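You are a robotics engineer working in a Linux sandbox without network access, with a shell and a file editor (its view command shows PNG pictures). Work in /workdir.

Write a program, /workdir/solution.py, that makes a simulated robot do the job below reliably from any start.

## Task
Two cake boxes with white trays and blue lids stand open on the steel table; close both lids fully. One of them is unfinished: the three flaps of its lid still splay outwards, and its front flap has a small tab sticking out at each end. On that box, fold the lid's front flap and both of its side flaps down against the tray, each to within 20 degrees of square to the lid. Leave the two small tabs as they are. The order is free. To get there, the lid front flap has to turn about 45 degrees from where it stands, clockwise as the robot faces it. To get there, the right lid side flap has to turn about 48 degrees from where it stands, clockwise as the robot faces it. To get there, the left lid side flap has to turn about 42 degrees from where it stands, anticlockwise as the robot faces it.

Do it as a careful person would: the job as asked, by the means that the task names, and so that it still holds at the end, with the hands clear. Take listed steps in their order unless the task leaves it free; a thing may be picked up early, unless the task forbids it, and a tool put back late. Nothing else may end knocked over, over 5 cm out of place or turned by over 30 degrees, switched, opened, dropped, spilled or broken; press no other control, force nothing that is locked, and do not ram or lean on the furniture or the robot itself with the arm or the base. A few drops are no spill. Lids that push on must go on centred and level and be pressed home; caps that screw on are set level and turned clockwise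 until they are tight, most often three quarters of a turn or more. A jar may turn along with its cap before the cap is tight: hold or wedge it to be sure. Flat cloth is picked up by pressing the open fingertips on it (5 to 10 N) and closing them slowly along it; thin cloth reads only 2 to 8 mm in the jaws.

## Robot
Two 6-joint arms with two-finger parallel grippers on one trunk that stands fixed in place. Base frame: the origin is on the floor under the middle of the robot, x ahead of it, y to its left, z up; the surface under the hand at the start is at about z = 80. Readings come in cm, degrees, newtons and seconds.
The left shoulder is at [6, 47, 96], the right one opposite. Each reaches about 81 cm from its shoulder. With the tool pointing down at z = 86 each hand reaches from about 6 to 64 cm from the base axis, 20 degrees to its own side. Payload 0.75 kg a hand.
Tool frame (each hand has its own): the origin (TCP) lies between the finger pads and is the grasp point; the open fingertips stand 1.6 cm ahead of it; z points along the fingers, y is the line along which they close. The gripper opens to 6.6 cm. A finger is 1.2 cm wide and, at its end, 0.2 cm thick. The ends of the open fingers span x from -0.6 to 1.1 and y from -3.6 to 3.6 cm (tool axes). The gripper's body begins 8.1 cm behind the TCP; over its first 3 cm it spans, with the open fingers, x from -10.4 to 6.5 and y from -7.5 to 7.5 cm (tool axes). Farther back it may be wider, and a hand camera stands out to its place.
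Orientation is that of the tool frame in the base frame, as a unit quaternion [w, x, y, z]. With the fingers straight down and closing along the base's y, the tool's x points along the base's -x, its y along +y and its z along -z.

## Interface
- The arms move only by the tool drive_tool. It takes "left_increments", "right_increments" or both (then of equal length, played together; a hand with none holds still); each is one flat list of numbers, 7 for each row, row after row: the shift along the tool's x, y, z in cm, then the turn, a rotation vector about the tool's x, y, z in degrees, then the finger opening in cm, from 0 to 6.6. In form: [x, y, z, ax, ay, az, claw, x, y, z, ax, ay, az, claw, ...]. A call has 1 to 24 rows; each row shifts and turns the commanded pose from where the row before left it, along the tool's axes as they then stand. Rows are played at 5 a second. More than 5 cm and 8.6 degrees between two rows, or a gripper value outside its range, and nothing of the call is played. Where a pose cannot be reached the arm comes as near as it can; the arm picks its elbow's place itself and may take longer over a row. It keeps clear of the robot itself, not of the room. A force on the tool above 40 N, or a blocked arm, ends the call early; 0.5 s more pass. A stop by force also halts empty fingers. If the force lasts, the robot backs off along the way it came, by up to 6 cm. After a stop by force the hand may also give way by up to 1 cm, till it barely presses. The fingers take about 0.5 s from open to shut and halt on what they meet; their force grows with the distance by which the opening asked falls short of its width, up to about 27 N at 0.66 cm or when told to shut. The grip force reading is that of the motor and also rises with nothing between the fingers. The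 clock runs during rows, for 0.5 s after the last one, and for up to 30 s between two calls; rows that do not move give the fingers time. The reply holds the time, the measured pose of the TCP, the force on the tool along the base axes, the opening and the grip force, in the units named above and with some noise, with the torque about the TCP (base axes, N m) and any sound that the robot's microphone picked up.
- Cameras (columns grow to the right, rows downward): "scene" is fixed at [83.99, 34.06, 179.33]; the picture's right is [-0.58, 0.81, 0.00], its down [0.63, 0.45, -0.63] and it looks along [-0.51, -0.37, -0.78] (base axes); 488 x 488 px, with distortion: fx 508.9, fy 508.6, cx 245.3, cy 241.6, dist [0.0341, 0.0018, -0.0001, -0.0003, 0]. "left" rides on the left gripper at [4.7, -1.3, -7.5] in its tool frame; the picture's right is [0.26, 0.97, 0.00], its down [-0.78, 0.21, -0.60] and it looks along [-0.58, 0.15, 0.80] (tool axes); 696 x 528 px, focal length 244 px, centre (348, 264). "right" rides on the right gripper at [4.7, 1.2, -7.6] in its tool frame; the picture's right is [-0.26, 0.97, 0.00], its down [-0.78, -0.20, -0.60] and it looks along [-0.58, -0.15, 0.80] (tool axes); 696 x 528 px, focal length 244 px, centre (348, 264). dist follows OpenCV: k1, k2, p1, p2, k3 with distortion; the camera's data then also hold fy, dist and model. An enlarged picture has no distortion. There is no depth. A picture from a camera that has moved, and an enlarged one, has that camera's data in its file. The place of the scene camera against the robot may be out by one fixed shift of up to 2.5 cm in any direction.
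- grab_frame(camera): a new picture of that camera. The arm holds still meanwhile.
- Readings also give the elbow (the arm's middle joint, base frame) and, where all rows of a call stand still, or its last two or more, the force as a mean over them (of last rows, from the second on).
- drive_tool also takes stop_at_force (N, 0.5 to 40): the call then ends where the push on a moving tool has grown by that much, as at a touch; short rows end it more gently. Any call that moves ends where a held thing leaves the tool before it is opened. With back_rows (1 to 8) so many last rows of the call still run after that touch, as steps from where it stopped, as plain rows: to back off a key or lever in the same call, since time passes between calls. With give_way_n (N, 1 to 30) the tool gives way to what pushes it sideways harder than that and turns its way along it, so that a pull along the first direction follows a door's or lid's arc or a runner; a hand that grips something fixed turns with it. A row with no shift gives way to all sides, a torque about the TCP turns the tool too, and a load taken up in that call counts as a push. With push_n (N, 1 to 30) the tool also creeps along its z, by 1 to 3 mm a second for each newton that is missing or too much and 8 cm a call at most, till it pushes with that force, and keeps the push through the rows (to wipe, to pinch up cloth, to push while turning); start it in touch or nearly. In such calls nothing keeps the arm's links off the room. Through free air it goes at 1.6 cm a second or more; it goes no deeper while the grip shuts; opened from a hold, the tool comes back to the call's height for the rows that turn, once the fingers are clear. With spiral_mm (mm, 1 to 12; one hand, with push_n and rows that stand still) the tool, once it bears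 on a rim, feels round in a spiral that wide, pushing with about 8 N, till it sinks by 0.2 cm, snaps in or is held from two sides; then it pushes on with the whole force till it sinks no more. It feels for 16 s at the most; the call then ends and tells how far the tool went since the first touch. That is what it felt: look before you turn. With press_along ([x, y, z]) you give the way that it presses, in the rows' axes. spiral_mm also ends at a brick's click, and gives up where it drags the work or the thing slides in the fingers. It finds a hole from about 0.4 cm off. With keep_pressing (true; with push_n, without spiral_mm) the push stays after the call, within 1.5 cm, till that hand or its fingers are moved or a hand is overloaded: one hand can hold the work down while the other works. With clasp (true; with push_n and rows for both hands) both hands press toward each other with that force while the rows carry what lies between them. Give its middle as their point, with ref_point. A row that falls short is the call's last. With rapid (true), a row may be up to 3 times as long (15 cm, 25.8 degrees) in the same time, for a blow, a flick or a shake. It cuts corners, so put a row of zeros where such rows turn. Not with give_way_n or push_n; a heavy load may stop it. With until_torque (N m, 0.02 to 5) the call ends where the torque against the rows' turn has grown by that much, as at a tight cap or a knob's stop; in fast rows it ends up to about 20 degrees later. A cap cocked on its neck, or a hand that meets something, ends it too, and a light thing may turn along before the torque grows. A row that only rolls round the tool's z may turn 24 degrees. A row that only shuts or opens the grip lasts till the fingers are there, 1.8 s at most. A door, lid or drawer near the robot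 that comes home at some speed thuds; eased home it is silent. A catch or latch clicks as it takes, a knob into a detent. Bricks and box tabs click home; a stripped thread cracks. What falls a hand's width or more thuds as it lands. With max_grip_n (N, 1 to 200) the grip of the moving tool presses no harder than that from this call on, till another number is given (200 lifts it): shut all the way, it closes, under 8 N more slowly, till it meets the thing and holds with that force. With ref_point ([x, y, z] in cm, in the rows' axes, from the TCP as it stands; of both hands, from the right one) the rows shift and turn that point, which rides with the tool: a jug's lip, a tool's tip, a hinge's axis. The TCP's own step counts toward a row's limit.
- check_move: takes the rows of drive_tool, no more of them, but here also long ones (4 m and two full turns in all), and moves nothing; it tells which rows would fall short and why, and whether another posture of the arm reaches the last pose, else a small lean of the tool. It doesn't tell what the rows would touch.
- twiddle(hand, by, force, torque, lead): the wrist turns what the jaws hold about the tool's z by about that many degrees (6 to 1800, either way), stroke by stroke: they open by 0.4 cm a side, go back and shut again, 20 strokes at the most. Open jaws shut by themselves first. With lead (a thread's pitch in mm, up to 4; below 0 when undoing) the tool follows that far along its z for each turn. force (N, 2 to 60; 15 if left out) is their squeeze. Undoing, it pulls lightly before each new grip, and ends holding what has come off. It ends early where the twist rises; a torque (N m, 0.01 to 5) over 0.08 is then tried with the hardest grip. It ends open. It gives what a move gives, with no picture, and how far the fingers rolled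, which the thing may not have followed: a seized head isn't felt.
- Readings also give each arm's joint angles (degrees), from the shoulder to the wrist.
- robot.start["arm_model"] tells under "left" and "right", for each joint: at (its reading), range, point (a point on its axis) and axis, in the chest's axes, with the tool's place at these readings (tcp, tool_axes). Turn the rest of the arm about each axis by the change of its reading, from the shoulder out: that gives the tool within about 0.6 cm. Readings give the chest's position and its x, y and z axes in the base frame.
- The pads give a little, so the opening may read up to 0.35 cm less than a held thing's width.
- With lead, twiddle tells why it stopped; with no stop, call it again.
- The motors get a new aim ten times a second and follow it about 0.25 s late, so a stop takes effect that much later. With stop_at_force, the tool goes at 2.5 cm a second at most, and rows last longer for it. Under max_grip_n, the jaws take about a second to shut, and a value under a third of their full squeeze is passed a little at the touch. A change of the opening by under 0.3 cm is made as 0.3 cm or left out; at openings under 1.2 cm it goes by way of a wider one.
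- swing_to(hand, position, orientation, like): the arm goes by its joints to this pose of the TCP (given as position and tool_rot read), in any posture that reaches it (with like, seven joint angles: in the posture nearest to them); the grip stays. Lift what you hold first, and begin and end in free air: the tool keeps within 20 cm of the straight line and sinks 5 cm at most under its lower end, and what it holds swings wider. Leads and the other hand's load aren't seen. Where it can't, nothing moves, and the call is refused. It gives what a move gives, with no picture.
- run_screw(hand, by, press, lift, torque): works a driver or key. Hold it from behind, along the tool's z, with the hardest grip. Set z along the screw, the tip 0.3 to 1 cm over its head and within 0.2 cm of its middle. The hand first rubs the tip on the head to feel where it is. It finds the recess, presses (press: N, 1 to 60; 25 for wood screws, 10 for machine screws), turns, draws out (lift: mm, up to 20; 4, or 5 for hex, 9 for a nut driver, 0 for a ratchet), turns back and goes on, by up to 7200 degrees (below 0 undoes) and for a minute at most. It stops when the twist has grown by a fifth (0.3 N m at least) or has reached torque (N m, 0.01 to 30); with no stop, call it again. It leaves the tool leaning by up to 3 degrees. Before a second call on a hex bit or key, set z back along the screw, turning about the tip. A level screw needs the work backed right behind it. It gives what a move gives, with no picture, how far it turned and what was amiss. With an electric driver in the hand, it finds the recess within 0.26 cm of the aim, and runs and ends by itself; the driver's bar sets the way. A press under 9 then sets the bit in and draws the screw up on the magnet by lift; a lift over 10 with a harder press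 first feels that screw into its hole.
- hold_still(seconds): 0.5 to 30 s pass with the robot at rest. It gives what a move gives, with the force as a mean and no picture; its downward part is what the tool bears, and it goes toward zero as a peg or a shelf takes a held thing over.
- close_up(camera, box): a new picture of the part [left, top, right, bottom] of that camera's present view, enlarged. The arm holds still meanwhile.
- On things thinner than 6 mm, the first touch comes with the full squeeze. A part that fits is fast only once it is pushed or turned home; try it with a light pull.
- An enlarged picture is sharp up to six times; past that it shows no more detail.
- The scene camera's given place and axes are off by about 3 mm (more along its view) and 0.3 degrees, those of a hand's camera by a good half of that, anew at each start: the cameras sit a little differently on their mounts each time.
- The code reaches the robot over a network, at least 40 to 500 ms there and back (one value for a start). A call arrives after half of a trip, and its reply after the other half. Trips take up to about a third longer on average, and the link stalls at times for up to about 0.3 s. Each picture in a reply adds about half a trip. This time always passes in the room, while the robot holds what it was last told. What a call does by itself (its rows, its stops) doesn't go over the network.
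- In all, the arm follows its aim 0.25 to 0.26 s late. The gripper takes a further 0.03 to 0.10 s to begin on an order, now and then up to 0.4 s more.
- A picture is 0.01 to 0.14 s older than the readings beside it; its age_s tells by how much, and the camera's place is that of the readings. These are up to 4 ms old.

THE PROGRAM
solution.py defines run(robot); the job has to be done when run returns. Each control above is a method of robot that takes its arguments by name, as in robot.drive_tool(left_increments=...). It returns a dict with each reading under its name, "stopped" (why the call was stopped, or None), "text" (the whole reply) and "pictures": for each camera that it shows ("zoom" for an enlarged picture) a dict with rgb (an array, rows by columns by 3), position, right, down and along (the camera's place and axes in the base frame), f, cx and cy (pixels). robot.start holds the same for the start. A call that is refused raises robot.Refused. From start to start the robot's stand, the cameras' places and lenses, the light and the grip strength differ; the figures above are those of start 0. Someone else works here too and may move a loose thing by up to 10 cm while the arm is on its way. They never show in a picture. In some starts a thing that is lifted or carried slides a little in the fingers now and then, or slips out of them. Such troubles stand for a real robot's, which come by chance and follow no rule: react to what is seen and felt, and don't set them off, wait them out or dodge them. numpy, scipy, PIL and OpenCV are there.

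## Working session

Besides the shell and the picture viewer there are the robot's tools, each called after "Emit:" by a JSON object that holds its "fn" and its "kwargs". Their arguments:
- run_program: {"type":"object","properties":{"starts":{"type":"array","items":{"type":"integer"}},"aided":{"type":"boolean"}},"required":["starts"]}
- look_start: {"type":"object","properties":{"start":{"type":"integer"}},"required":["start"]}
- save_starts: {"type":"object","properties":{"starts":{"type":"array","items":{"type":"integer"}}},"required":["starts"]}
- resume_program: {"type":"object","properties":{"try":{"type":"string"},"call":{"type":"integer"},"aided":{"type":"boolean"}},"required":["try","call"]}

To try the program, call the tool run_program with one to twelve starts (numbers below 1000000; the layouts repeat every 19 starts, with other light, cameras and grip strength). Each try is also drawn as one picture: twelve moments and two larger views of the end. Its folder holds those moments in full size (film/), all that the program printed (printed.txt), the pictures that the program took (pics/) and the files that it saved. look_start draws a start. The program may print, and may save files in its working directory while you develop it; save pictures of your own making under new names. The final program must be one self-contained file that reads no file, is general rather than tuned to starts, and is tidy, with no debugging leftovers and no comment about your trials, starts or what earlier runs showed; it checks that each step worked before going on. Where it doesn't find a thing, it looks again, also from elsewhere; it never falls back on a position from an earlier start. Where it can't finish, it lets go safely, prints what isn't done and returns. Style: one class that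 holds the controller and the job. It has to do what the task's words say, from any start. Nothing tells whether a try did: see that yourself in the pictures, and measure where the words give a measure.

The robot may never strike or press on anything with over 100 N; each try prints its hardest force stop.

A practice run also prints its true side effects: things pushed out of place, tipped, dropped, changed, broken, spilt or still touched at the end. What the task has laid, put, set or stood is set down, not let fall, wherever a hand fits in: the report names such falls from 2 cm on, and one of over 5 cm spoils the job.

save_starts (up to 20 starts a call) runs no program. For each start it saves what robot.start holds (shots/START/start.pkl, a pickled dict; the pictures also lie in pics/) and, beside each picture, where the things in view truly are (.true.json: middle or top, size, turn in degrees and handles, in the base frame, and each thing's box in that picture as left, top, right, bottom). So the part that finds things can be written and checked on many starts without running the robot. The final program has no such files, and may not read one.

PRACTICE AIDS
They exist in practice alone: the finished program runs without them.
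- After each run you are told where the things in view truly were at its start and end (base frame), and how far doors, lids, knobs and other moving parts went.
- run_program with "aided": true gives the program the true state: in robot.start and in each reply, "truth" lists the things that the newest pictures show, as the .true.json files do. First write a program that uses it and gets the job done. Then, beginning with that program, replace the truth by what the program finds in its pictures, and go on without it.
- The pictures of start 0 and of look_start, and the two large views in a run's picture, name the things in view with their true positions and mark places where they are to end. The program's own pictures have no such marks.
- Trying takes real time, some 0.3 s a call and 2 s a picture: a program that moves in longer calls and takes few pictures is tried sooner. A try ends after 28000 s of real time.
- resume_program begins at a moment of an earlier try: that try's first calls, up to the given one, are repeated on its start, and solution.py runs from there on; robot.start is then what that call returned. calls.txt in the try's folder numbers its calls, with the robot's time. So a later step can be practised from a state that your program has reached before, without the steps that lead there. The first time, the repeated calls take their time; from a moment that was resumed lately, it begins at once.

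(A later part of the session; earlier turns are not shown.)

View /workdir/runs/012_start5/film.png

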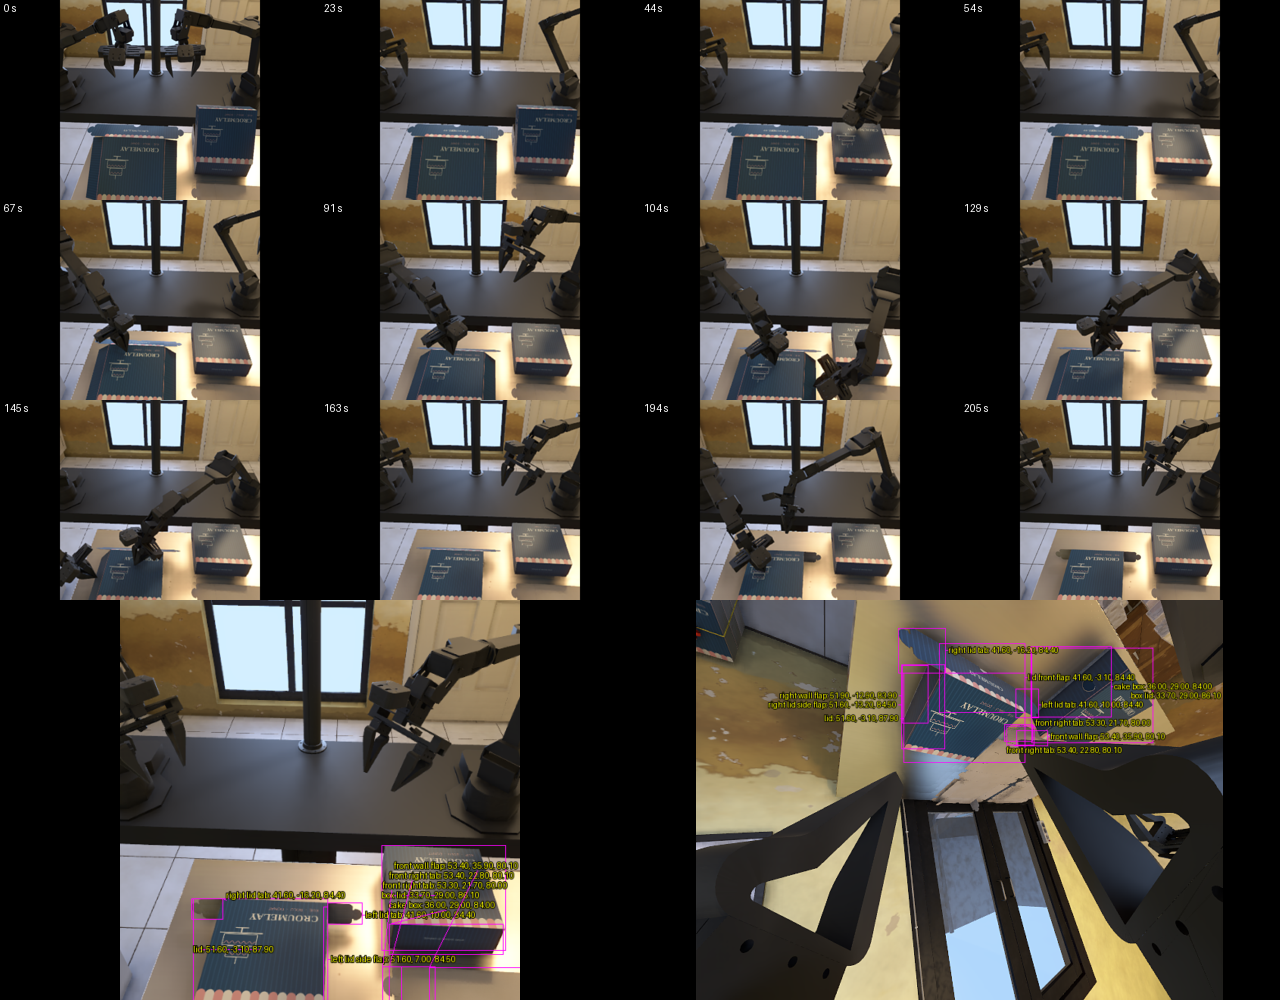

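Emit:
{"fn": "run_program", "kwargs": {"starts": [101,126,120,110,136,109], "aided": true}}

```text
start 101: the program ran to its end; ended at 225 s after 111 calls; force stops 0; side effects: none; picture: runs/013_start101/film.png
truly, at the start (base frame, cm): box lid middle [43.0, 19.0, 97.5], turned to 59.6 degrees (shut 0.0, open 110.0); lid middle [58.6, -13.0, 93.8], turned to 53.1 degrees (shut 90.0, open 0.0); lid front flap middle [47.2, -13.0, 99.1], turned to 45.0 degrees (shut 90.0, open 0.0); right lid side flap middle [57.2, -25.7, 92.0], turned to 42.0 degrees (shut 90.0, open 0.0); left lid side flap middle [57.1, -0.6, 91.8], turned to 48.0 degrees (shut 90.0, open 0.0); left lid tab middle [47.1, 0.1, 99.1], turned to 0.0 degrees (shut 90.0, open 0.0); right lid tab middle [47.1, -26.1, 99.1], turned to 0.0 degrees (shut 90.0, open 0.0); cake box middle [41.0, 19.0, 84.0], turned -90.0 degrees; front wall flap middle [47.2, -13.0, 83.9], turned to 90.0 degrees (shut 90.0, open 0.0); front left tab middle [50.6, -3.3, 83.9], turned to 90.0 degrees (shut 90.0, open 0.0); front right tab middle [50.6, -22.7, 83.9], turned to 90.0 degrees (shut 90.0, open 0.0); left wall flap middle [57.0, -3.2, 83.9], turned to 90.0 degrees (shut 90.0, open 0.0); right wall flap middle [57.0, -22.8, 83.9], turned to 90.0 degrees (shut 90.0, open 0.0)
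truly, at the end (base frame, cm): box lid middle [38.7, 19.0, 86.1], turned to -0.0 degrees (shut 0.0, open 110.0); lid middle [56.5, -13.3, 87.9], turned to 89.8 degrees (shut 90.0, open 0.0); lid front flap middle [46.2, -13.3, 84.4], turned to 84.1 degrees (shut 90.0, open 0.0); right lid side flap middle [56.4, -23.4, 84.5], turned to 89.8 degrees (shut 90.0, open 0.0); left lid side flap middle [56.5, -3.4, 84.5], turned to 92.0 degrees (shut 90.0, open 0.0); left lid tab middle [46.2, -0.2, 84.4], turned to 0.1 degrees (shut 90.0, open 0.0); right lid tab middle [46.2, -26.4, 84.4], turned to 0.1 degrees (shut 90.0, open 0.0); cake box middle [41.0, 19.0, 84.0], turned -90.0 degrees; left wall flap middle [56.7, -3.5, 83.9], turned to 90.0 degrees (shut 90.0, open 0.0); front right tab middle [58.3, 11.7, 80.0], turned to 0.0 degrees (shut 90.0, open 0.0); front right tab middle [58.4, 12.8, 80.1], turned to 0.0 degrees (shut 90.0, open 0.0); front right tab middle [58.4, 13.6, 80.1], turned to 0.0 degrees (shut 90.0, open 0.0); front wall flap middle [58.4, 25.9, 80.1], turned to 0.0 degrees (shut 90.0, open 0.0); back wall flap middle [66.5, -13.4, 84.0], turned to 90.6 degrees (shut 90.0, open 0.0)
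truly, parts that move: box lid turns from 0 (shut) to 110 (open) degrees: 59.6 at the start, -0 to 59.6 on the way, -0 at the end; lid turns from 90 (shut) to 0 (open) degrees: 53.1 at the start, 53.1 to 89.8 on the way, 89.8 at the end; lid front flap turns from 90 (shut) to 0 (open) degrees: 45 at the start, 45 to 84.1 on the way, 84.1 at the end; right lid side flap turns from 90 (shut) to 0 (open) degrees: 42 at the start, 42 to 89.8 on the way, 89.8 at the end; left lid side flap turns from 90 (shut) to 0 (open) degrees: 48 at the start, 48 to 92 on the way, 92 at the end; left lid tab turns from 90 (shut) to 0 (open) degrees: 0 at the start, 0 to 0.1 on the way, 0.1 at the end; right lid tab turns from 90 (shut) to 0 (open) degrees: 0 at the start, 0 to 0.1 on the way, 0.1 at the end; front wall flap turns from 90 (shut) to 0 (open) degrees: 90 at the start, 0 to 90.1 on the way, 0 at the end
first    t0 2 2 [98] [ 1.5 -1.5 -0.1  0.3] [ 1.3 -1.2 -0.3  0.1 -0.5  0.  -1.5] | true 59.6 [ 56.9 -13.    0.   36.   45.   48.   42. ] [0.0, 0.0]
first    t20 2 1 [96 91 89] [ 0.1 -0.9 -0.1  0.3] [-0.1 -0.6 -0.3  0.3  0.1  0.1 -1.4] | true 59.6 [ 56.9 -13.    0.   36.   45.   48.   42. ] [0.0, 0.0]
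prelidA  t28 2 1 [96 92] [-0.3 -0.7 -0.1  0. ] [-0.6 -0.5 -0.3  0.3 -0.2  0.1 -1.7]
lidA     t53 2 1 [97 93 96] [-0.4 -0.6 -0.1  0.2] [-0.6 -0.4 -0.1  0.2 -0.4 -0.3 -1.2] | true -0.0 [ 56.9 -13.    0.   36.   45.   48.   42. ] [0.0, 0.0]
prelidB  t60 2 1 [96 98] [-0.1 -0.5 -0.2  0.1] [-0.3 -0.3  0.2  0.7 -0.5 -0.4 -0.5]
lidB     t85 2 1 [96 97 95] [ 0.  -0.5 -0.2  0.1] [-0.1 -0.4 -0.1  0.3  0.1 -1.1  0.1] | true -0.0 [ 56.8 -13.1   0.   -0.4  45.   48.   42. ] [0.0, 0.0]
preleft  t102 2 1 [96 94 97] [-0.  -0.4 -0.2  0. ] [-0.2 -0.3  0.   0.4  0.4 -0.7  0.1]
left     t136 2 1 [97 94 87] [ 0.1 -0.3 -0.2  0. ] [-0.1 -0.1 -0.3  0.2 -0.1  0.  -1.6] | true -0.0 [ 56.7 -13.3   0.6  -0.5  45.1  92.   42.1] [0.0, 0.0]
preright t148 2 1 [98 86 96] [ 0.1 -0.3 -0.1 -0.1] [-0.1 -0.  -0.2  0.2  0.1 -0.1 -1.7]
right    t179 2 1 [97 95 92] [ 0.2 -0.3 -0.2 -0.1] [-0.  -0.1 -0.1  0.1 -0.2  0.  -3.5] | true -0.0 [ 56.7 -13.3   0.6  -0.5  45.1  92.   89.8] [0.1, 0.1]
prefront t193 2 1 [97 93 80] [ 0.2 -0.3 -0.2 -0. ] [-0.  -0.1 -0.   0.4 -0.1 -0.3  4.3]
front    t224 2 1 [92 96 94] [ 0.2 -0.3 -0.2 -0. ] [ 0.1 -0.1 -0.   0.6 -0.  -0.1 -0.8] | true -0.0 [ 56.6 -13.4   0.   -0.7  84.1  92.   89.8] [0.1, 0.1]
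Both lids are shut and the flaps are folded.
max F 32.5 calls 79 t 224.1

start 126: the program ran to its end; ended at 223 s after 114 calls; force stops 0; side effects: none; picture: runs/013_start126/film.png
truly, at the start (base frame, cm): box lid middle [38.0, 24.0, 97.5], turned to 59.6 degrees (shut 0.0, open 110.0); lid middle [53.6, -8.0, 93.8], turned to 53.1 degrees (shut 90.0, open 0.0); lid front flap middle [42.2, -8.0, 99.1], turned to 45.0 degrees (shut 90.0, open 0.0); right lid side flap middle [52.2, -20.7, 92.0], turned to 42.0 degrees (shut 90.0, open 0.0); left lid side flap middle [52.1, 4.4, 91.8], turned to 48.0 degrees (shut 90.0, open 0.0); left lid tab middle [42.1, 5.1, 99.1], turned to 0.0 degrees (shut 90.0, open 0.0); right lid tab middle [42.1, -21.1, 99.1], turned to 0.0 degrees (shut 90.0, open 0.0); front wall flap middle [42.2, -8.0, 83.9], turned to 90.0 degrees (shut 90.0, open 0.0); cake box middle [36.0, 24.0, 84.0], turned -90.0 degrees; front left tab middle [45.6, 1.7, 83.9], turned to 90.0 degrees (shut 90.0, open 0.0); front right tab middle [45.6, -17.7, 83.9], turned to 90.0 degrees (shut 90.0, open 0.0); left wall flap middle [52.0, 1.8, 83.9], turned to 90.0 degrees (shut 90.0, open 0.0); right wall flap middle [52.0, -17.8, 83.9], turned to 90.0 degrees (shut 90.0, open 0.0); half folded box middle [52.0, -8.0, 80.0], turned -90.0 degrees; front right tab middle [53.3, 16.7, 80.0], turned to 0.0 degrees (shut 90.0, open 0.0); front right tab middle [53.4, 17.8, 80.1], turned to 0.0 degrees (shut 90.0, open 0.0)
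truly, at the end (base frame, cm): box lid middle [33.7, 24.0, 86.1], turned to -0.0 degrees (shut 0.0, open 110.0); lid middle [51.7, -8.3, 87.9], turned to 89.8 degrees (shut 90.0, open 0.0); lid front flap middle [41.4, -8.3, 84.4], turned to 84.6 degrees (shut 90.0, open 0.0); right lid side flap middle [51.7, -18.6, 84.5], turned to 88.1 degrees (shut 90.0, open 0.0); left lid side flap middle [51.7, 1.8, 84.5], turned to 88.8 degrees (shut 90.0, open 0.0); right lid tab middle [41.4, -21.4, 84.4], turned to 0.1 degrees (shut 90.0, open 0.0); left lid tab middle [41.4, 4.7, 84.4], turned to 0.1 degrees (shut 90.0, open 0.0); cake box middle [36.0, 24.0, 84.0], turned -90.0 degrees; left wall flap middle [51.9, 1.5, 83.9], turned to 90.0 degrees (shut 90.0, open 0.0); front right tab middle [53.3, 16.7, 80.0], turned to 0.0 degrees (shut 90.0, open 0.0); front right tab middle [53.4, 17.8, 80.1], turned to 0.0 degrees (shut 90.0, open 0.0); front right tab middle [53.4, 18.6, 80.1], turned to 0.0 degrees (shut 90.0, open 0.0); front wall flap middle [53.4, 30.9, 80.1], turned to 0.0 degrees (shut 90.0, open 0.0); back wall flap middle [61.7, -8.3, 84.0], turned to 90.5 degrees (shut 90.0, open 0.0)
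truly, parts that move: box lid turns from 0 (shut) to 110 (open) degrees: 59.6 at the start, -0 to 59.6 on the way, -0 at the end; lid turns from 90 (shut) to 0 (open) degrees: 53.1 at the start, 53.1 to 90 on the way, 89.8 at the end; lid front flap turns from 90 (shut) to 0 (open) degrees: 45 at the start, 45 to 84.6 on the way, 84.6 at the end; right lid side flap turns from 90 (shut) to 0 (open) degrees: 42 at the start, 42 to 88.1 on the way, 88.1 at the end; left lid side flap turns from 90 (shut) to 0 (open) degrees: 48 at the start, 48 to 88.8 on the way, 88.8 at the end; left lid tab turns from 90 (shut) to 0 (open) degrees: 0 at the start, 0 to 0.1 on the way, 0.1 at the end; right lid tab turns from 90 (shut) to 0 (open) degrees: 0 at the start, 0 to 0.1 on the way, 0.1 at the end; front wall flap turns from 90 (shut) to 0 (open) degrees: 90 at the start, 0 to 90.1 on the way, 0 at the end
first    t0 2 2 [94] [-0.4  0.7  0.2  0.6] [-0.5  1.  -0.2 -0.4 -2.5 -0.1 -1.8] | true 59.6 [51.9 -8.   0.  36.  45.  48.  42. ] [0.0, 0.0]
first    t25 2 1 [94 96 97] [-0.4  0.   0.2  0.6] [-0.5  0.2 -0.1  0.1 -1.4 -0.1 -1.5] | true 59.6 [51.9 -8.   0.  36.  45.  48.  42. ] [0.0, 0.0]
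prelidA  t34 2 1 [94 91] [-0.1 -0.1  0.2  0.4] [-0.2  0.1 -0.1 -0.1 -1.8 -0.1 -1.6]
lidA     t59 2 1 [94 97 91] [-0.1 -0.1  0.2  0.5] [-0.1  0.  -0.1 -0.2 -1.9 -0.3 -1.5] | true -0.0 [51.9 -8.   0.  36.  45.  48.  42. ] [0.0, 0.0]
prelidB  t67 2 1 [93 98] [-0.4 -0.3  0.1  0.3] [-0.4 -0.2 -0.  -0.  -1.8 -0.6 -0.3]
lidB     t92 2 1 [89 95 92] [-0.4 -0.3  0.1  0.2] [-0.5 -0.2  0.   0.  -0.4 -0.1 -1.5] | true -0.0 [51.8 -8.1  0.  -0.4 45.  48.  42. ] [0.0, 0.0]
preleft  t106 2 1 [95 97 94] [-0.4 -0.4  0.1  0.4] [-0.5 -0.2  0.1  0.3  0.3 -0.3 -0.4]
left     t136 2 1 [90 95 92] [-0.5 -0.4  0.1  0.2] [-0.5 -0.3  0.   0.  -0.7 -0.6 -1.8] | true -0.0 [51.7 -8.1  0.  -0.5 45.1 88.8 42.1] [0.0, 0.0]
preright t149 2 1 [90 98 98] [-0.5 -0.4  0.1  0.2] [-0.5 -0.3  0.1  0.1 -0.4 -0.6 -1.7]
right    t178 2 1 [89 94 90] [-0.5 -0.4  0.1  0.2] [-0.6 -0.3  0.1 -0.  -0.7 -0.3 -1.1] | true -0.0 [51.9 -8.3  0.  -0.5 45.1 88.8 88.1] [0.1, 0.1]
prefront t191 2 1 [90 85 92] [-0.5 -0.4  0.2  0.2] [-0.6 -0.3  0.2  0.2 -0.3 -0.5 -1. ]
front    t221 2 1 [96 96 95] [-0.6 -0.4  0.   0.1] [-0.5 -0.3 -0.1  0.3 -0.4 -0.6 -1. ] | true -0.0 [51.8 -8.3  0.  -0.7 84.6 88.8 88.1] [0.1, 0.1]
Both lids are shut and the flaps are folded.
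max F 29.1 calls 82 t 221.7

start 120: the program ran to its end; ended at 214 s after 108 calls; force stops 0; side effects: none; picture: runs/013_start120/film.png
truly, at the start (base frame, cm): box lid middle [43.0, 19.0, 97.5], turned to 59.6 degrees (shut 0.0, open 110.0); lid middle [58.6, -13.0, 93.8], turned to 53.1 degrees (shut 90.0, open 0.0); lid front flap middle [47.2, -13.0, 99.1], turned to 45.0 degrees (shut 90.0, open 0.0); right lid side flap middle [57.2, -25.7, 92.0], turned to 42.0 degrees (shut 90.0, open 0.0); left lid side flap middle [57.1, -0.6, 91.8], turned to 48.0 degrees (shut 90.0, open 0.0); left lid tab middle [47.1, 0.1, 99.1], turned to 0.0 degrees (shut 90.0, open 0.0); right lid tab middle [47.1, -26.1, 99.1], turned to 0.0 degrees (shut 90.0, open 0.0); cake box middle [41.0, 19.0, 84.0], turned -90.0 degrees; front wall flap middle [47.2, -13.0, 83.9], turned to 90.0 degrees (shut 90.0, open 0.0); front left tab middle [50.6, -3.3, 83.9], turned to 90.0 degrees (shut 90.0, open 0.0); front right tab middle [50.6, -22.7, 83.9], turned to 90.0 degrees (shut 90.0, open 0.0); left wall flap middle [57.0, -3.2, 83.9], turned to 90.0 degrees (shut 90.0, open 0.0); right wall flap middle [57.0, -22.8, 83.9], turned to 90.0 degrees (shut 90.0, open 0.0)
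truly, at the end (base frame, cm): box lid middle [38.7, 19.0, 86.1], turned to -0.0 degrees (shut 0.0, open 110.0); lid middle [56.8, -13.2, 87.9], turned to 89.8 degrees (shut 90.0, open 0.0); lid front flap middle [46.5, -13.1, 84.4], turned to 84.8 degrees (shut 90.0, open 0.0); right lid side flap middle [56.7, -23.1, 84.5], turned to 92.0 degrees (shut 90.0, open 0.0); left lid side flap middle [56.8, -3.2, 84.5], turned to 92.0 degrees (shut 90.0, open 0.0); left lid tab middle [46.6, 0.0, 84.4], turned to 0.1 degrees (shut 90.0, open 0.0); right lid tab middle [46.5, -26.2, 84.4], turned to 0.1 degrees (shut 90.0, open 0.0); cake box middle [41.0, 19.0, 84.0], turned -90.0 degrees; left wall flap middle [57.1, -3.4, 83.9], turned to 90.0 degrees (shut 90.0, open 0.0); right wall flap middle [57.0, -23.0, 83.9], turned to 90.0 degrees (shut 90.0, open 0.0); front right tab middle [58.3, 11.7, 80.0], turned to 0.0 degrees (shut 90.0, open 0.0); front right tab middle [58.4, 12.8, 80.1], turned to 0.0 degrees (shut 90.0, open 0.0); front wall flap middle [58.4, 25.9, 80.1], turned to 0.0 degrees (shut 90.0, open 0.0); back wall flap middle [66.8, -13.2, 84.0], turned to 90.6 degrees (shut 90.0, open 0.0)
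truly, parts that move: box lid turns from 0 (shut) to 110 (open) degrees: 59.6 at the start, -0 to 59.6 on the way, -0 at the end; lid turns from 90 (shut) to 0 (open) degrees: 53.1 at the start, 53.1 to 89.8 on the way, 89.8 at the end; lid front flap turns from 90 (shut) to 0 (open) degrees: 45 at the start, 45 to 84.8 on the way, 84.8 at the end; right lid side flap turns from 90 (shut) to 0 (open) degrees: 42 at the start, 42 to 92 on the way, 92 at the end; left lid side flap turns from 90 (shut) to 0 (open) degrees: 48 at the start, 48 to 92 on the way, 92 at the end; left lid tab turns from 90 (shut) to 0 (open) degrees: 0 at the start, 0 to 0.1 on the way, 0.1 at the end; right lid tab turns from 90 (shut) to 0 (open) degrees: 0 at the start, 0 to 0.1 on the way, 0.1 at the end; front wall flap turns from 90 (shut) to 0 (open) degrees: 90 at the start, 0 to 90 on the way, 0 at the end
first    t0 2 2 [91] [-0.4  1.4 -0.2  0.6] [-0.5  1.7 -0.1  0.7  0.1 -0.1 -0.1] | true 59.6 [ 56.9 -13.    0.   36.   45.   48.   42. ] [0.0, 0.0]
first    t21 2 1 [91 93 96] [-0.2 -0.3 -0.1  0.4] [-0.3 -0.1  0.   0.4  0.2 -1.7  0.3] | true 59.6 [ 56.9 -13.    0.   36.   45.   48.   42. ] [0.0, 0.0]
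prelidA  t29 2 1 [90 94] [-0.4 -0.3  0.1  0.3] [-0.6 -0.1 -0.1  0.3 -0.  -1.6  0.2]
lidA     t54 2 1 [91 98 93] [-0.4 -0.2 -0.1  0.4] [-0.5 -0.1  0.1  0.3 -0.  -1.   0.2] | true -0.0 [ 56.9 -13.    0.   36.   45.   48.   42. ] [0.0, 0.0]
prelidB  t60 2 1 [94 98] [-0.1 -0.  -0.1  0.2] [-0.2  0.2  0.   0.6 -0.3 -1.4 -0. ]
lidB     t84 2 1 [95 96 94] [ 0.  -0.  -0.   0.2] [ 0.   0.1 -0.   0.2 -0.6 -1.3  0.3] | true -0.0 [ 56.8 -13.    0.   -0.4  45.   48.   42. ] [0.0, 0.0]
preleft  t100 2 1 [94 95 97] [0. 0. 0. 0.] [ 0.   0.1  0.   0.3 -0.2 -0.6  0.3]
left     t131 2 1 [97 95 89] [ 0.1  0.  -0.1  0.1] [ 0.1  0.2 -0.   0.1 -0.8 -0.6  0. ] | true -0.0 [ 56.8 -13.1   0.   -0.5  45.1  92.   42.1] [0.0, 0.0]
preright t143 2 1 [96 84 96] [ 0.2  0.  -0.1  0. ] [ 0.1  0.2 -0.   0.2 -0.3 -0.5 -0.1]
right    t171 2 1 [97 94 88] [ 0.2  0.1 -0.  -0. ] [ 0.2  0.2  0.1  0.2 -0.8 -0.6 -0. ] | true -0.0 [ 56.9 -13.2   0.   -0.6  45.1  92.   92. ] [0.1, 0.1]
prefront t184 2 1 [96 92 75] [ 0.3  0.1 -0.   0. ] [ 0.2  0.2  0.1  0.4 -0.4 -0.7  0. ]
front    t212 2 1 [95 97 89] [ 0.3  0.1 -0.1  0. ] [ 0.3  0.1  0.3  0.3 -0.2 -0.6 -0.1] | true -0.0 [ 56.9 -13.1  -0.6  -0.7  84.8  92.   92. ] [0.1, 0.1]
Both lids are shut and the flaps are folded.
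max F 33.6 calls 76 t 212.9

start 110: the program ran to its end; ended at 219 s after 118 calls; force stops 0; side effects: none; picture: runs/013_start110/film.png
truly, at the start (base frame, cm): box lid middle [38.0, 29.0, 97.5], turned to 59.6 degrees (shut 0.0, open 110.0); lid middle [53.6, -3.0, 93.8], turned to 53.1 degrees (shut 90.0, open 0.0); lid front flap middle [42.2, -3.0, 99.1], turned to 45.0 degrees (shut 90.0, open 0.0); right lid side flap middle [52.2, -15.7, 92.0], turned to 42.0 degrees (shut 90.0, open 0.0); left lid side flap middle [52.1, 9.4, 91.8], turned to 48.0 degrees (shut 90.0, open 0.0); left lid tab middle [42.1, 10.1, 99.1], turned to 0.0 degrees (shut 90.0, open 0.0); right lid tab middle [42.1, -16.1, 99.1], turned to 0.0 degrees (shut 90.0, open 0.0); front wall flap middle [42.2, -3.0, 83.9], turned to 90.0 degrees (shut 90.0, open 0.0); cake box middle [36.0, 29.0, 84.0], turned -90.0 degrees; front right tab middle [45.6, -12.7, 83.9], turned to 90.0 degrees (shut 90.0, open 0.0); left wall flap middle [52.0, 6.8, 83.9], turned to 90.0 degrees (shut 90.0, open 0.0); right wall flap middle [52.0, -12.8, 83.9], turned to 90.0 degrees (shut 90.0, open 0.0); front right tab middle [53.3, 21.7, 80.0], turned to 0.0 degrees (shut 90.0, open 0.0); front right tab middle [53.4, 22.8, 80.1], turned to 0.0 degrees (shut 90.0, open 0.0); half folded box middle [52.0, -3.0, 80.0], turned -90.0 degrees; front wall flap middle [53.4, 35.9, 80.1], turned to 0.0 degrees (shut 90.0, open 0.0)
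truly, at the end (base frame, cm): box lid middle [33.7, 29.0, 86.1], turned to -0.0 degrees (shut 0.0, open 110.0); lid middle [51.6, -3.1, 87.9], turned to 89.5 degrees (shut 90.0, open 0.0); lid front flap middle [41.5, -3.1, 84.4], turned to 86.8 degrees (shut 90.0, open 0.0); right lid side flap middle [51.6, -13.3, 84.5], turned to 88.7 degrees (shut 90.0, open 0.0); left lid side flap middle [51.5, 6.9, 84.5], turned to 92.0 degrees (shut 90.0, open 0.0); left lid tab middle [41.4, 9.9, 84.4], turned to 0.1 degrees (shut 90.0, open 0.0); right lid tab middle [41.5, -16.2, 84.4], turned to 0.1 degrees (shut 90.0, open 0.0); cake box middle [36.0, 29.0, 84.0], turned -90.0 degrees; left wall flap middle [51.8, 6.7, 83.9], turned to 90.0 degrees (shut 90.0, open 0.0); front right tab middle [53.3, 21.7, 80.0], turned to 0.0 degrees (shut 90.0, open 0.0); front right tab middle [53.4, 22.8, 80.1], turned to 0.0 degrees (shut 90.0, open 0.0); front wall flap middle [53.4, 35.9, 80.1], turned to 0.0 degrees (shut 90.0, open 0.0); back wall flap middle [61.6, -3.1, 84.0], turned to 90.8 degrees (shut 90.0, open 0.0)
truly, parts that move: box lid turns from 0 (shut) to 110 (open) degrees: 59.6 at the start, -0 to 59.6 on the way, -0 at the end; lid turns from 90 (shut) to 0 (open) degrees: 53.1 at the start, 53.1 to 89.7 on the way, 89.5 at the end; lid front flap turns from 90 (shut) to 0 (open) degrees: 45 at the start, 45 to 86.8 on the way, 86.8 at the end; right lid side flap turns from 90 (shut) to 0 (open) degrees: 42 at the start, 42 to 88.7 on the way, 88.7 at the end; left lid side flap turns from 90 (shut) to 0 (open) degrees: 48 at the start, 48 to 92 on the way, 92 at the end; left lid tab turns from 90 (shut) to 0 (open) degrees: 0 at the start, 0 to 0.1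 on the way, 0.1 at the end; right lid tab turns from 90 (shut) to 0 (open) degrees: 0 at the start, 0 to 0.1 on the way, 0.1 at the end; front wall flap turns from 90 (shut) to 0 (open) degrees: 90 at the start, 90 to 90 on the way, 90 at the end
first    t0 2 2 [89] [-1.1  0.8 -0.   0.4] [-1.2  1.1 -0.1  0.6 -0.1 -0.   1.5] | true 59.6 [51.9 -3.   0.  36.  45.  48.  42. ] [0.0, 0.0]
first    t24 2 1 [89 99 97] [-0.1 -0.5 -0.   0.4] [-0.2 -0.3  0.   0.4  0.2 -0.8  1.8] | true 59.6 [51.9 -3.   0.  36.  45.  48.  42. ] [0.0, 0.0]
prelidA  t33 2 1 [87 96] [ 0.1 -0.4  0.2  0.4] [-0.  -0.1 -0.1  0.4  0.1 -0.8  1.9]
lidA     t55 2 1 [90 94 93] [ 0.2 -0.3 -0.   0.5] [ 0.1 -0.1  0.   0.2  0.3 -0.2  2.7] | true -0.0 [51.9 -3.   0.  36.  45.  48.  42. ] [0.0, 0.0]
prelidB  t62 2 1 [91 98] [ 0.2 -0.4 -0.   0.2] [ 0.1 -0.1 -0.   0.4 -0.2 -0.3  1.3]
lidB     t87 2 1 [96 98 94] [ 0.2 -0.3 -0.1  0.1] [ 0.2 -0.1  0.3  0.3 -1.  -1.7  0.4] | true -0.0 [51.9 -3.   0.  -0.4 45.  48.  42. ] [0.0, 0.0]
preleft  t102 2 1 [94 92 98] [ 0.2 -0.4  0.1 -0.1] [ 0.2 -0.1  0.3  0.2 -0.2 -1.4  0.1]
left     t132 2 1 [96 93 92] [ 0.3 -0.3  0.   0.1] [ 0.3 -0.2  0.2  0.3 -0.9 -0.6  0.2] | true -0.0 [51.7 -3.1  0.  -0.4 45.1 92.  42.1] [0.0, 0.0]
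preright t144 2 1 [94 96 97] [ 0.2 -0.4 -0.   0.1] [ 0.3 -0.2  0.1  0.2 -0.2 -0.6  0.2]
right    t174 2 1 [95 94 91] [ 0.3 -0.3  0.   0.1] [ 0.3 -0.2  0.2  0.3 -1.  -0.4 -0.3] | true -0.0 [51.7 -3.1  0.  -0.5 45.1 92.  88.7] [0.1, 0.1]
prefront t189 2 1 [96 95 92] [ 0.3 -0.3 -0.1  0.1] [ 0.3 -0.1  0.1  0.4 -0.4 -0.4 -0.4]
front    t217 2 1 [94 96 95] [ 0.3 -0.3 -0.   0.2] [ 0.3 -0.2  0.2  0.2 -0.5 -0.5 -0.6] | true -0.0 [51.7 -3.1  0.  -0.4 86.8 92.  88.7] [0.1, 0.1]
Both lids are shut and the flaps are folded.
max F 32.0 calls 86 t 217.8

start 136: the program ran to its end; ended at 231 s after 113 calls; force stops 0; side effects: none; picture: runs/013_start136/film.png
truly, at the start (base frame, cm): box lid middle [43.0, 19.0, 97.5], turned to 59.6 degrees (shut 0.0, open 110.0); lid middle [58.6, -13.0, 93.8], turned to 53.1 degrees (shut 90.0, open 0.0); lid front flap middle [47.2, -13.0, 99.1], turned to 45.0 degrees (shut 90.0, open 0.0); right lid side flap middle [57.2, -25.7, 92.0], turned to 42.0 degrees (shut 90.0, open 0.0); left lid side flap middle [57.1, -0.6, 91.8], turned to 48.0 degrees (shut 90.0, open 0.0); left lid tab middle [47.1, 0.1, 99.1], turned to 0.0 degrees (shut 90.0, open 0.0); right lid tab middle [47.1, -26.1, 99.1], turned to 0.0 degrees (shut 90.0, open 0.0); cake box middle [41.0, 19.0, 84.0], turned -90.0 degrees; front wall flap middle [47.2, -13.0, 83.9], turned to 90.0 degrees (shut 90.0, open 0.0); front right tab middle [50.6, -22.7, 83.9], turned to 90.0 degrees (shut 90.0, open 0.0); left wall flap middle [57.0, -3.2, 83.9], turned to 90.0 degrees (shut 90.0, open 0.0); right wall flap middle [57.0, -22.8, 83.9], turned to 90.0 degrees (shut 90.0, open 0.0)
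truly, at the end (base frame, cm): box lid middle [38.7, 19.0, 86.1], turned to -0.0 degrees (shut 0.0, open 110.0); lid middle [56.5, -13.2, 87.9], turned to 89.8 degrees (shut 90.0, open 0.0); lid front flap middle [46.2, -13.1, 84.4], turned to 83.1 degrees (shut 90.0, open 0.0); right lid side flap middle [56.4, -23.2, 84.5], turned to 91.1 degrees (shut 90.0, open 0.0); left lid side flap middle [56.5, -3.1, 84.5], turned to 90.5 degrees (shut 90.0, open 0.0); left lid tab middle [46.2, -0.1, 84.4], turned to 0.1 degrees (shut 90.0, open 0.0); right lid tab middle [46.1, -26.2, 84.4], turned to 0.1 degrees (shut 90.0, open 0.0); cake box middle [41.0, 19.0, 84.0], turned -90.0 degrees; right wall flap middle [56.7, -23.0, 83.9], turned to 90.0 degrees (shut 90.0, open 0.0); left wall flap middle [56.8, -3.4, 83.9], turned to 90.0 degrees (shut 90.0, open 0.0); front right tab middle [58.3, 11.7, 80.0], turned to 0.0 degrees (shut 90.0, open 0.0); front right tab middle [58.4, 12.8, 80.1], turned to 0.0 degrees (shut 90.0, open 0.0); front wall flap middle [58.4, 25.9, 80.1], turned to 0.0 degrees (shut 90.0, open 0.0); back wall flap middle [66.5, -13.2, 84.0], turned to 90.6 degrees (shut 90.0, open 0.0)
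truly, parts that move: box lid turns from 0 (shut) to 110 (open) degrees: 59.6 at the start, -0 to 59.6 on the way, -0 at the end; lid turns from 90 (shut) to 0 (open) degrees: 53.1 at the start, 53.1 to 89.8 on the way, 89.8 at the end; lid front flap turns from 90 (shut) to 0 (open) degrees: 45 at the start, 45 to 83.1 on the way, 83.1 at the end; right lid side flap turns from 90 (shut) to 0 (open) degrees: 42 at the start, 42 to 91.1 on the way, 91.1 at the end; left lid side flap turns from 90 (shut) to 0 (open) degrees: 48 at the start, 48 to 90.5 on the way, 90.5 at the end; left lid tab turns from 90 (shut) to 0 (open) degrees: 0 at the start, 0 to 0.1 on the way, 0.1 at the end; right lid tab turns from 90 (shut) to 0 (open) degrees: 0 at the start, 0 to 0.1 on the way, 0.1 at the end; front wall flap turns from 90 (shut) to 0 (open) degrees: 90 at the start, 0 to 90.1 on the way, 0 at the end
first    t0 2 2 [87] [0.9 0.1 0.  0.2] [ 0.8  0.4 -0.   0.2 -0.2  0.1 -0.1] | true 59.6 [ 56.9 -13.    0.   36.   45.   48.   42. ] [0.0, 0.0]
first    t19 2 1 [85 77 93] [-0.2 -0.5  0.1  0.2] [-0.2 -0.2  0.   0.3  0.3 -1.1  1.1] | true 59.6 [ 56.9 -13.    0.   36.   45.   48.   42. ] [0.0, 0.0]
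prelidA  t28 2 1 [79 87] [ 0.3 -0.4  0.2  0.4] [ 0.2 -0.2  0.1  0.4  0.  -1.3  1.2]
lidA     t52 2 1 [86 86 94] [ 0.5 -0.5  0.1  0.1] [ 0.4 -0.3  0.2  0.1  0.2 -1.4  1.2] | true -0.0 [ 56.9 -13.    0.   36.   45.   48.   42. ] [0.0, 0.0]
prelidB  t61 2 1 [93 99] [ 0.2 -0.6  0.1 -0.1] [ 0.2 -0.4  0.1  0.   0.2 -1.1  0.2]
lidB     t86 2 1 [98 93 94] [ 0.2 -0.5  0.  -0.1] [ 0.3 -0.2  0.1  0.2 -0.7 -1.6 -0.3] | true -0.0 [ 56.8 -13.1   0.   -0.4  45.   48.   42. ] [0.0, 0.0]
preleft  t103 2 1 [96 96 97] [ 0.2 -0.7 -0.  -0.4] [ 0.2 -0.3  0.1 -0.1 -0.4 -0.6 -0. ]
left     t137 2 1 [97 92 88] [ 0.1 -0.6  0.2 -0.2] [ 0.2 -0.4  0.3  0.2 -0.6 -0.4 -0.2] | true -0.0 [ 56.7 -13.1   0.   -0.5  45.1  90.5  42.1] [0.0, 0.0]
preright t151 2 1 [98 84 96] [ 0.1 -0.6  0.1 -0.3] [ 0.1 -0.3  0.2  0.1 -0.4 -0.5 -0. ]
right    t182 2 1 [98 92 87] [ 0.1 -0.5  0.2 -0.2] [ 0.1 -0.3  0.2  0.3 -0.5 -0.2 -0.3] | true -0.0 [ 56.7 -13.1   0.   -0.5  45.1  90.5  91.1] [0.1, 0.1]
prefront t197 2 1 [ 98 100  72] [ 0.1 -0.6  0.2 -0.4] [ 0.1 -0.3  0.2  0.4 -0.2 -0.4 -0.4]
front    t229 2 1 [96 94 93] [ 0.1 -0.5  0.1 -0.1] [ 0.2 -0.3 -0.2  0.6 -0.5 -0.4 -1.1] | true -0.0 [ 56.6 -13.2   0.   -0.7  83.1  90.5  91.1] [0.1, 0.1]
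Both lids are shut and the flaps are folded.
max F 34.6 calls 81 t 229.1

start 109: the program ran to its end; ended at 230 s after 115 calls; force stops 0; side effects: none; picture: runs/013_start109/film.png
truly, at the start (base frame, cm): box lid middle [38.0, 24.0, 97.5], turned to 59.6 degrees (shut 0.0, open 110.0); lid middle [53.6, -8.0, 93.8], turned to 53.1 degrees (shut 90.0, open 0.0); lid front flap middle [42.2, -8.0, 99.1], turned to 45.0 degrees (shut 90.0, open 0.0); right lid side flap middle [52.2, -20.7, 92.0], turned to 42.0 degrees (shut 90.0, open 0.0); left lid side flap middle [52.1, 4.4, 91.8], turned to 48.0 degrees (shut 90.0, open 0.0); left lid tab middle [42.1, 5.1, 99.1], turned to 0.0 degrees (shut 90.0, open 0.0); right lid tab middle [42.1, -21.1, 99.1], turned to 0.0 degrees (shut 90.0, open 0.0); front wall flap middle [42.2, -8.0, 83.9], turned to 90.0 degrees (shut 90.0, open 0.0); cake box middle [36.0, 24.0, 84.0], turned -90.0 degrees; front right tab middle [45.6, -17.7, 83.9], turned to 90.0 degrees (shut 90.0, open 0.0); front left tab middle [45.6, 1.7, 83.9], turned to 90.0 degrees (shut 90.0, open 0.0); right wall flap middle [52.0, -17.8, 83.9], turned to 90.0 degrees (shut 90.0, open 0.0); left wall flap middle [52.0, 1.8, 83.9], turned to 90.0 degrees (shut 90.0, open 0.0); half folded box middle [52.0, -8.0, 80.0], turned -90.0 degrees; front right tab middle [53.3, 16.7, 80.0], turned to 0.0 degrees (shut 90.0, open 0.0); front right tab middle [53.4, 17.8, 80.1], turned to 0.0 degrees (shut 90.0, open 0.0)
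truly, at the end (base frame, cm): box lid middle [33.7, 24.0, 86.1], turned to -0.0 degrees (shut 0.0, open 110.0); lid middle [52.0, -7.9, 87.9], turned to 89.9 degrees (shut 90.0, open 0.0); lid front flap middle [41.7, -7.9, 84.4], turned to 83.6 degrees (shut 90.0, open 0.0); right lid side flap middle [51.9, -17.9, 84.5], turned to 91.5 degrees (shut 90.0, open 0.0); left lid side flap middle [52.0, 2.1, 84.5], turned to 91.3 degrees (shut 90.0, open 0.0); left lid tab middle [41.7, 5.2, 84.4], turned to 0.1 degrees (shut 90.0, open 0.0); right lid tab middle [41.6, -21.0, 84.4], turned to 0.1 degrees (shut 90.0, open 0.0); cake box middle [36.0, 24.0, 84.0], turned -90.0 degrees; left wall flap middle [52.3, 1.9, 83.9], turned to 90.0 degrees (shut 90.0, open 0.0); right wall flap middle [52.1, -17.7, 83.9], turned to 90.0 degrees (shut 90.0, open 0.0); front right tab middle [53.3, 16.7, 80.0], turned to 0.0 degrees (shut 90.0, open 0.0); front right tab middle [53.4, 17.8, 80.1], turned to 0.0 degrees (shut 90.0, open 0.0); front wall flap middle [53.4, 30.9, 80.1], turned to 0.0 degrees (shut 90.0, open 0.0); back wall flap middle [62.0, -8.0, 84.0], turned to 90.5 degrees (shut 90.0, open 0.0)
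truly, parts that move: box lid turns from 0 (shut) to 110 (open) degrees: 59.6 at the start, -0 to 59.6 on the way, -0 at the end; lid turns from 90 (shut) to 0 (open) degrees: 53.1 at the start, 53.1 to 89.9 on the way, 89.9 at the end; lid front flap turns from 90 (shut) to 0 (open) degrees: 45 at the start, 45 to 83.6 on the way, 83.6 at the end; right lid side flap turns from 90 (shut) to 0 (open) degrees: 42 at the start, 42 to 91.5 on the way, 91.5 at the end; left lid side flap turns from 90 (shut) to 0 (open) degrees: 48 at the start, 48 to 91.3 on the way, 91.3 at the end; left lid tab turns from 90 (shut) to 0 (open) degrees: 0 at the start, 0 to 0.1 on the way, 0.1 at the end; right lid tab turns from 90 (shut) to 0 (open) degrees: 0 at the start, 0 to 0.1 on the way, 0.1 at the end; front wall flap turns from 90 (shut) to 0 (open) degrees: 90 at the start, 0 to 90 on the way, 0 at the end
first    t0 2 2 [88] [-0.6  0.7 -0.6  0.6] [-0.9  0.8 -0.5  0.8 -0.1 -0.6 -1.1] | true 59.6 [51.9 -8.   0.  36.  45.  48.  42. ] [0.0, 0.0]
first    t25 2 1 [85 92 94] [-0.2 -0.3 -0.5  0.6] [-0.5 -0.3 -0.5  0.6  0.6 -1.7 -0.8] | true 59.6 [51.9 -8.   0.  36.  45.  48.  42. ] [0.0, 0.0]
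prelidA  t35 2 1 [80 99] [ 0.  -0.4 -0.5  0.5] [-0.3 -0.4 -0.5  0.7  0.3 -1.7 -0.9]
lidA     t60 2 1 [83 89 92] [ 0.1 -0.5 -0.4  0.4] [-0.3 -0.4 -0.4  0.4  0.7 -0.7 -0.9] | true -0.0 [51.9 -8.   0.  36.  45.  48.  42. ] [0.0, 0.0]
prelidB  t68 2 1 [84 96] [ 0.2 -0.4 -0.5  0.4] [-0.2 -0.3 -0.4  0.5  0.3 -1.3 -0.4]
lidB     t95 2 1 [89 96 91] [ 0.2 -0.4 -0.5  0.3] [-0.  -0.3 -0.4  0.5 -0.5 -1.9 -0.6] | true -0.0 [51.9 -8.   0.  -0.4 45.  48.  42. ] [0.0, 0.0]
preleft  t110 2 1 [82 96 96] [ 0.2 -0.4 -0.4  0. ] [-0.  -0.3 -0.4  0.4  0.  -1.8  0. ]
left     t139 2 1 [90 95 92] [ 0.3 -0.3 -0.5  0.2] [ 0.  -0.3 -0.4  0.4 -0.8 -0.5 -0.7] | true -0.0 [52.  -7.9  0.  -0.5 45.1 91.3 42.1] [0.0, 0.0]
preright t152 2 1 [86 97 93] [ 0.3 -0.3 -0.4  0.3] [ 0.  -0.3 -0.5  0.4 -0.2 -0.4 -0.8]
right    t182 2 1 [90 94 90] [ 0.3 -0.3 -0.5  0.2] [ 0.  -0.4 -0.4  0.5 -0.6 -0.5  0.5] | true -0.0 [52.1 -7.9  0.  -0.6 45.1 91.3 91.5] [0.1, 0.1]
prefront t198 2 1 [89 83 88] [ 0.3 -0.3 -0.5  0.4] [ 0.  -0.3 -0.5  0.6 -0.3 -0.4  0.4]
front    t228 2 1 [88 96 94] [ 0.3 -0.3 -0.5  0.3] [ 0.  -0.4 -0.1  0.7 -0.2 -0.6  0.4] | true -0.0 [52.1 -7.9 -0.6 -0.8 83.6 91.3 91.5] [0.1, 0.1]
Both lids are shut and the flaps are folded.
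max F 30.1 calls 83 t 228.8
```

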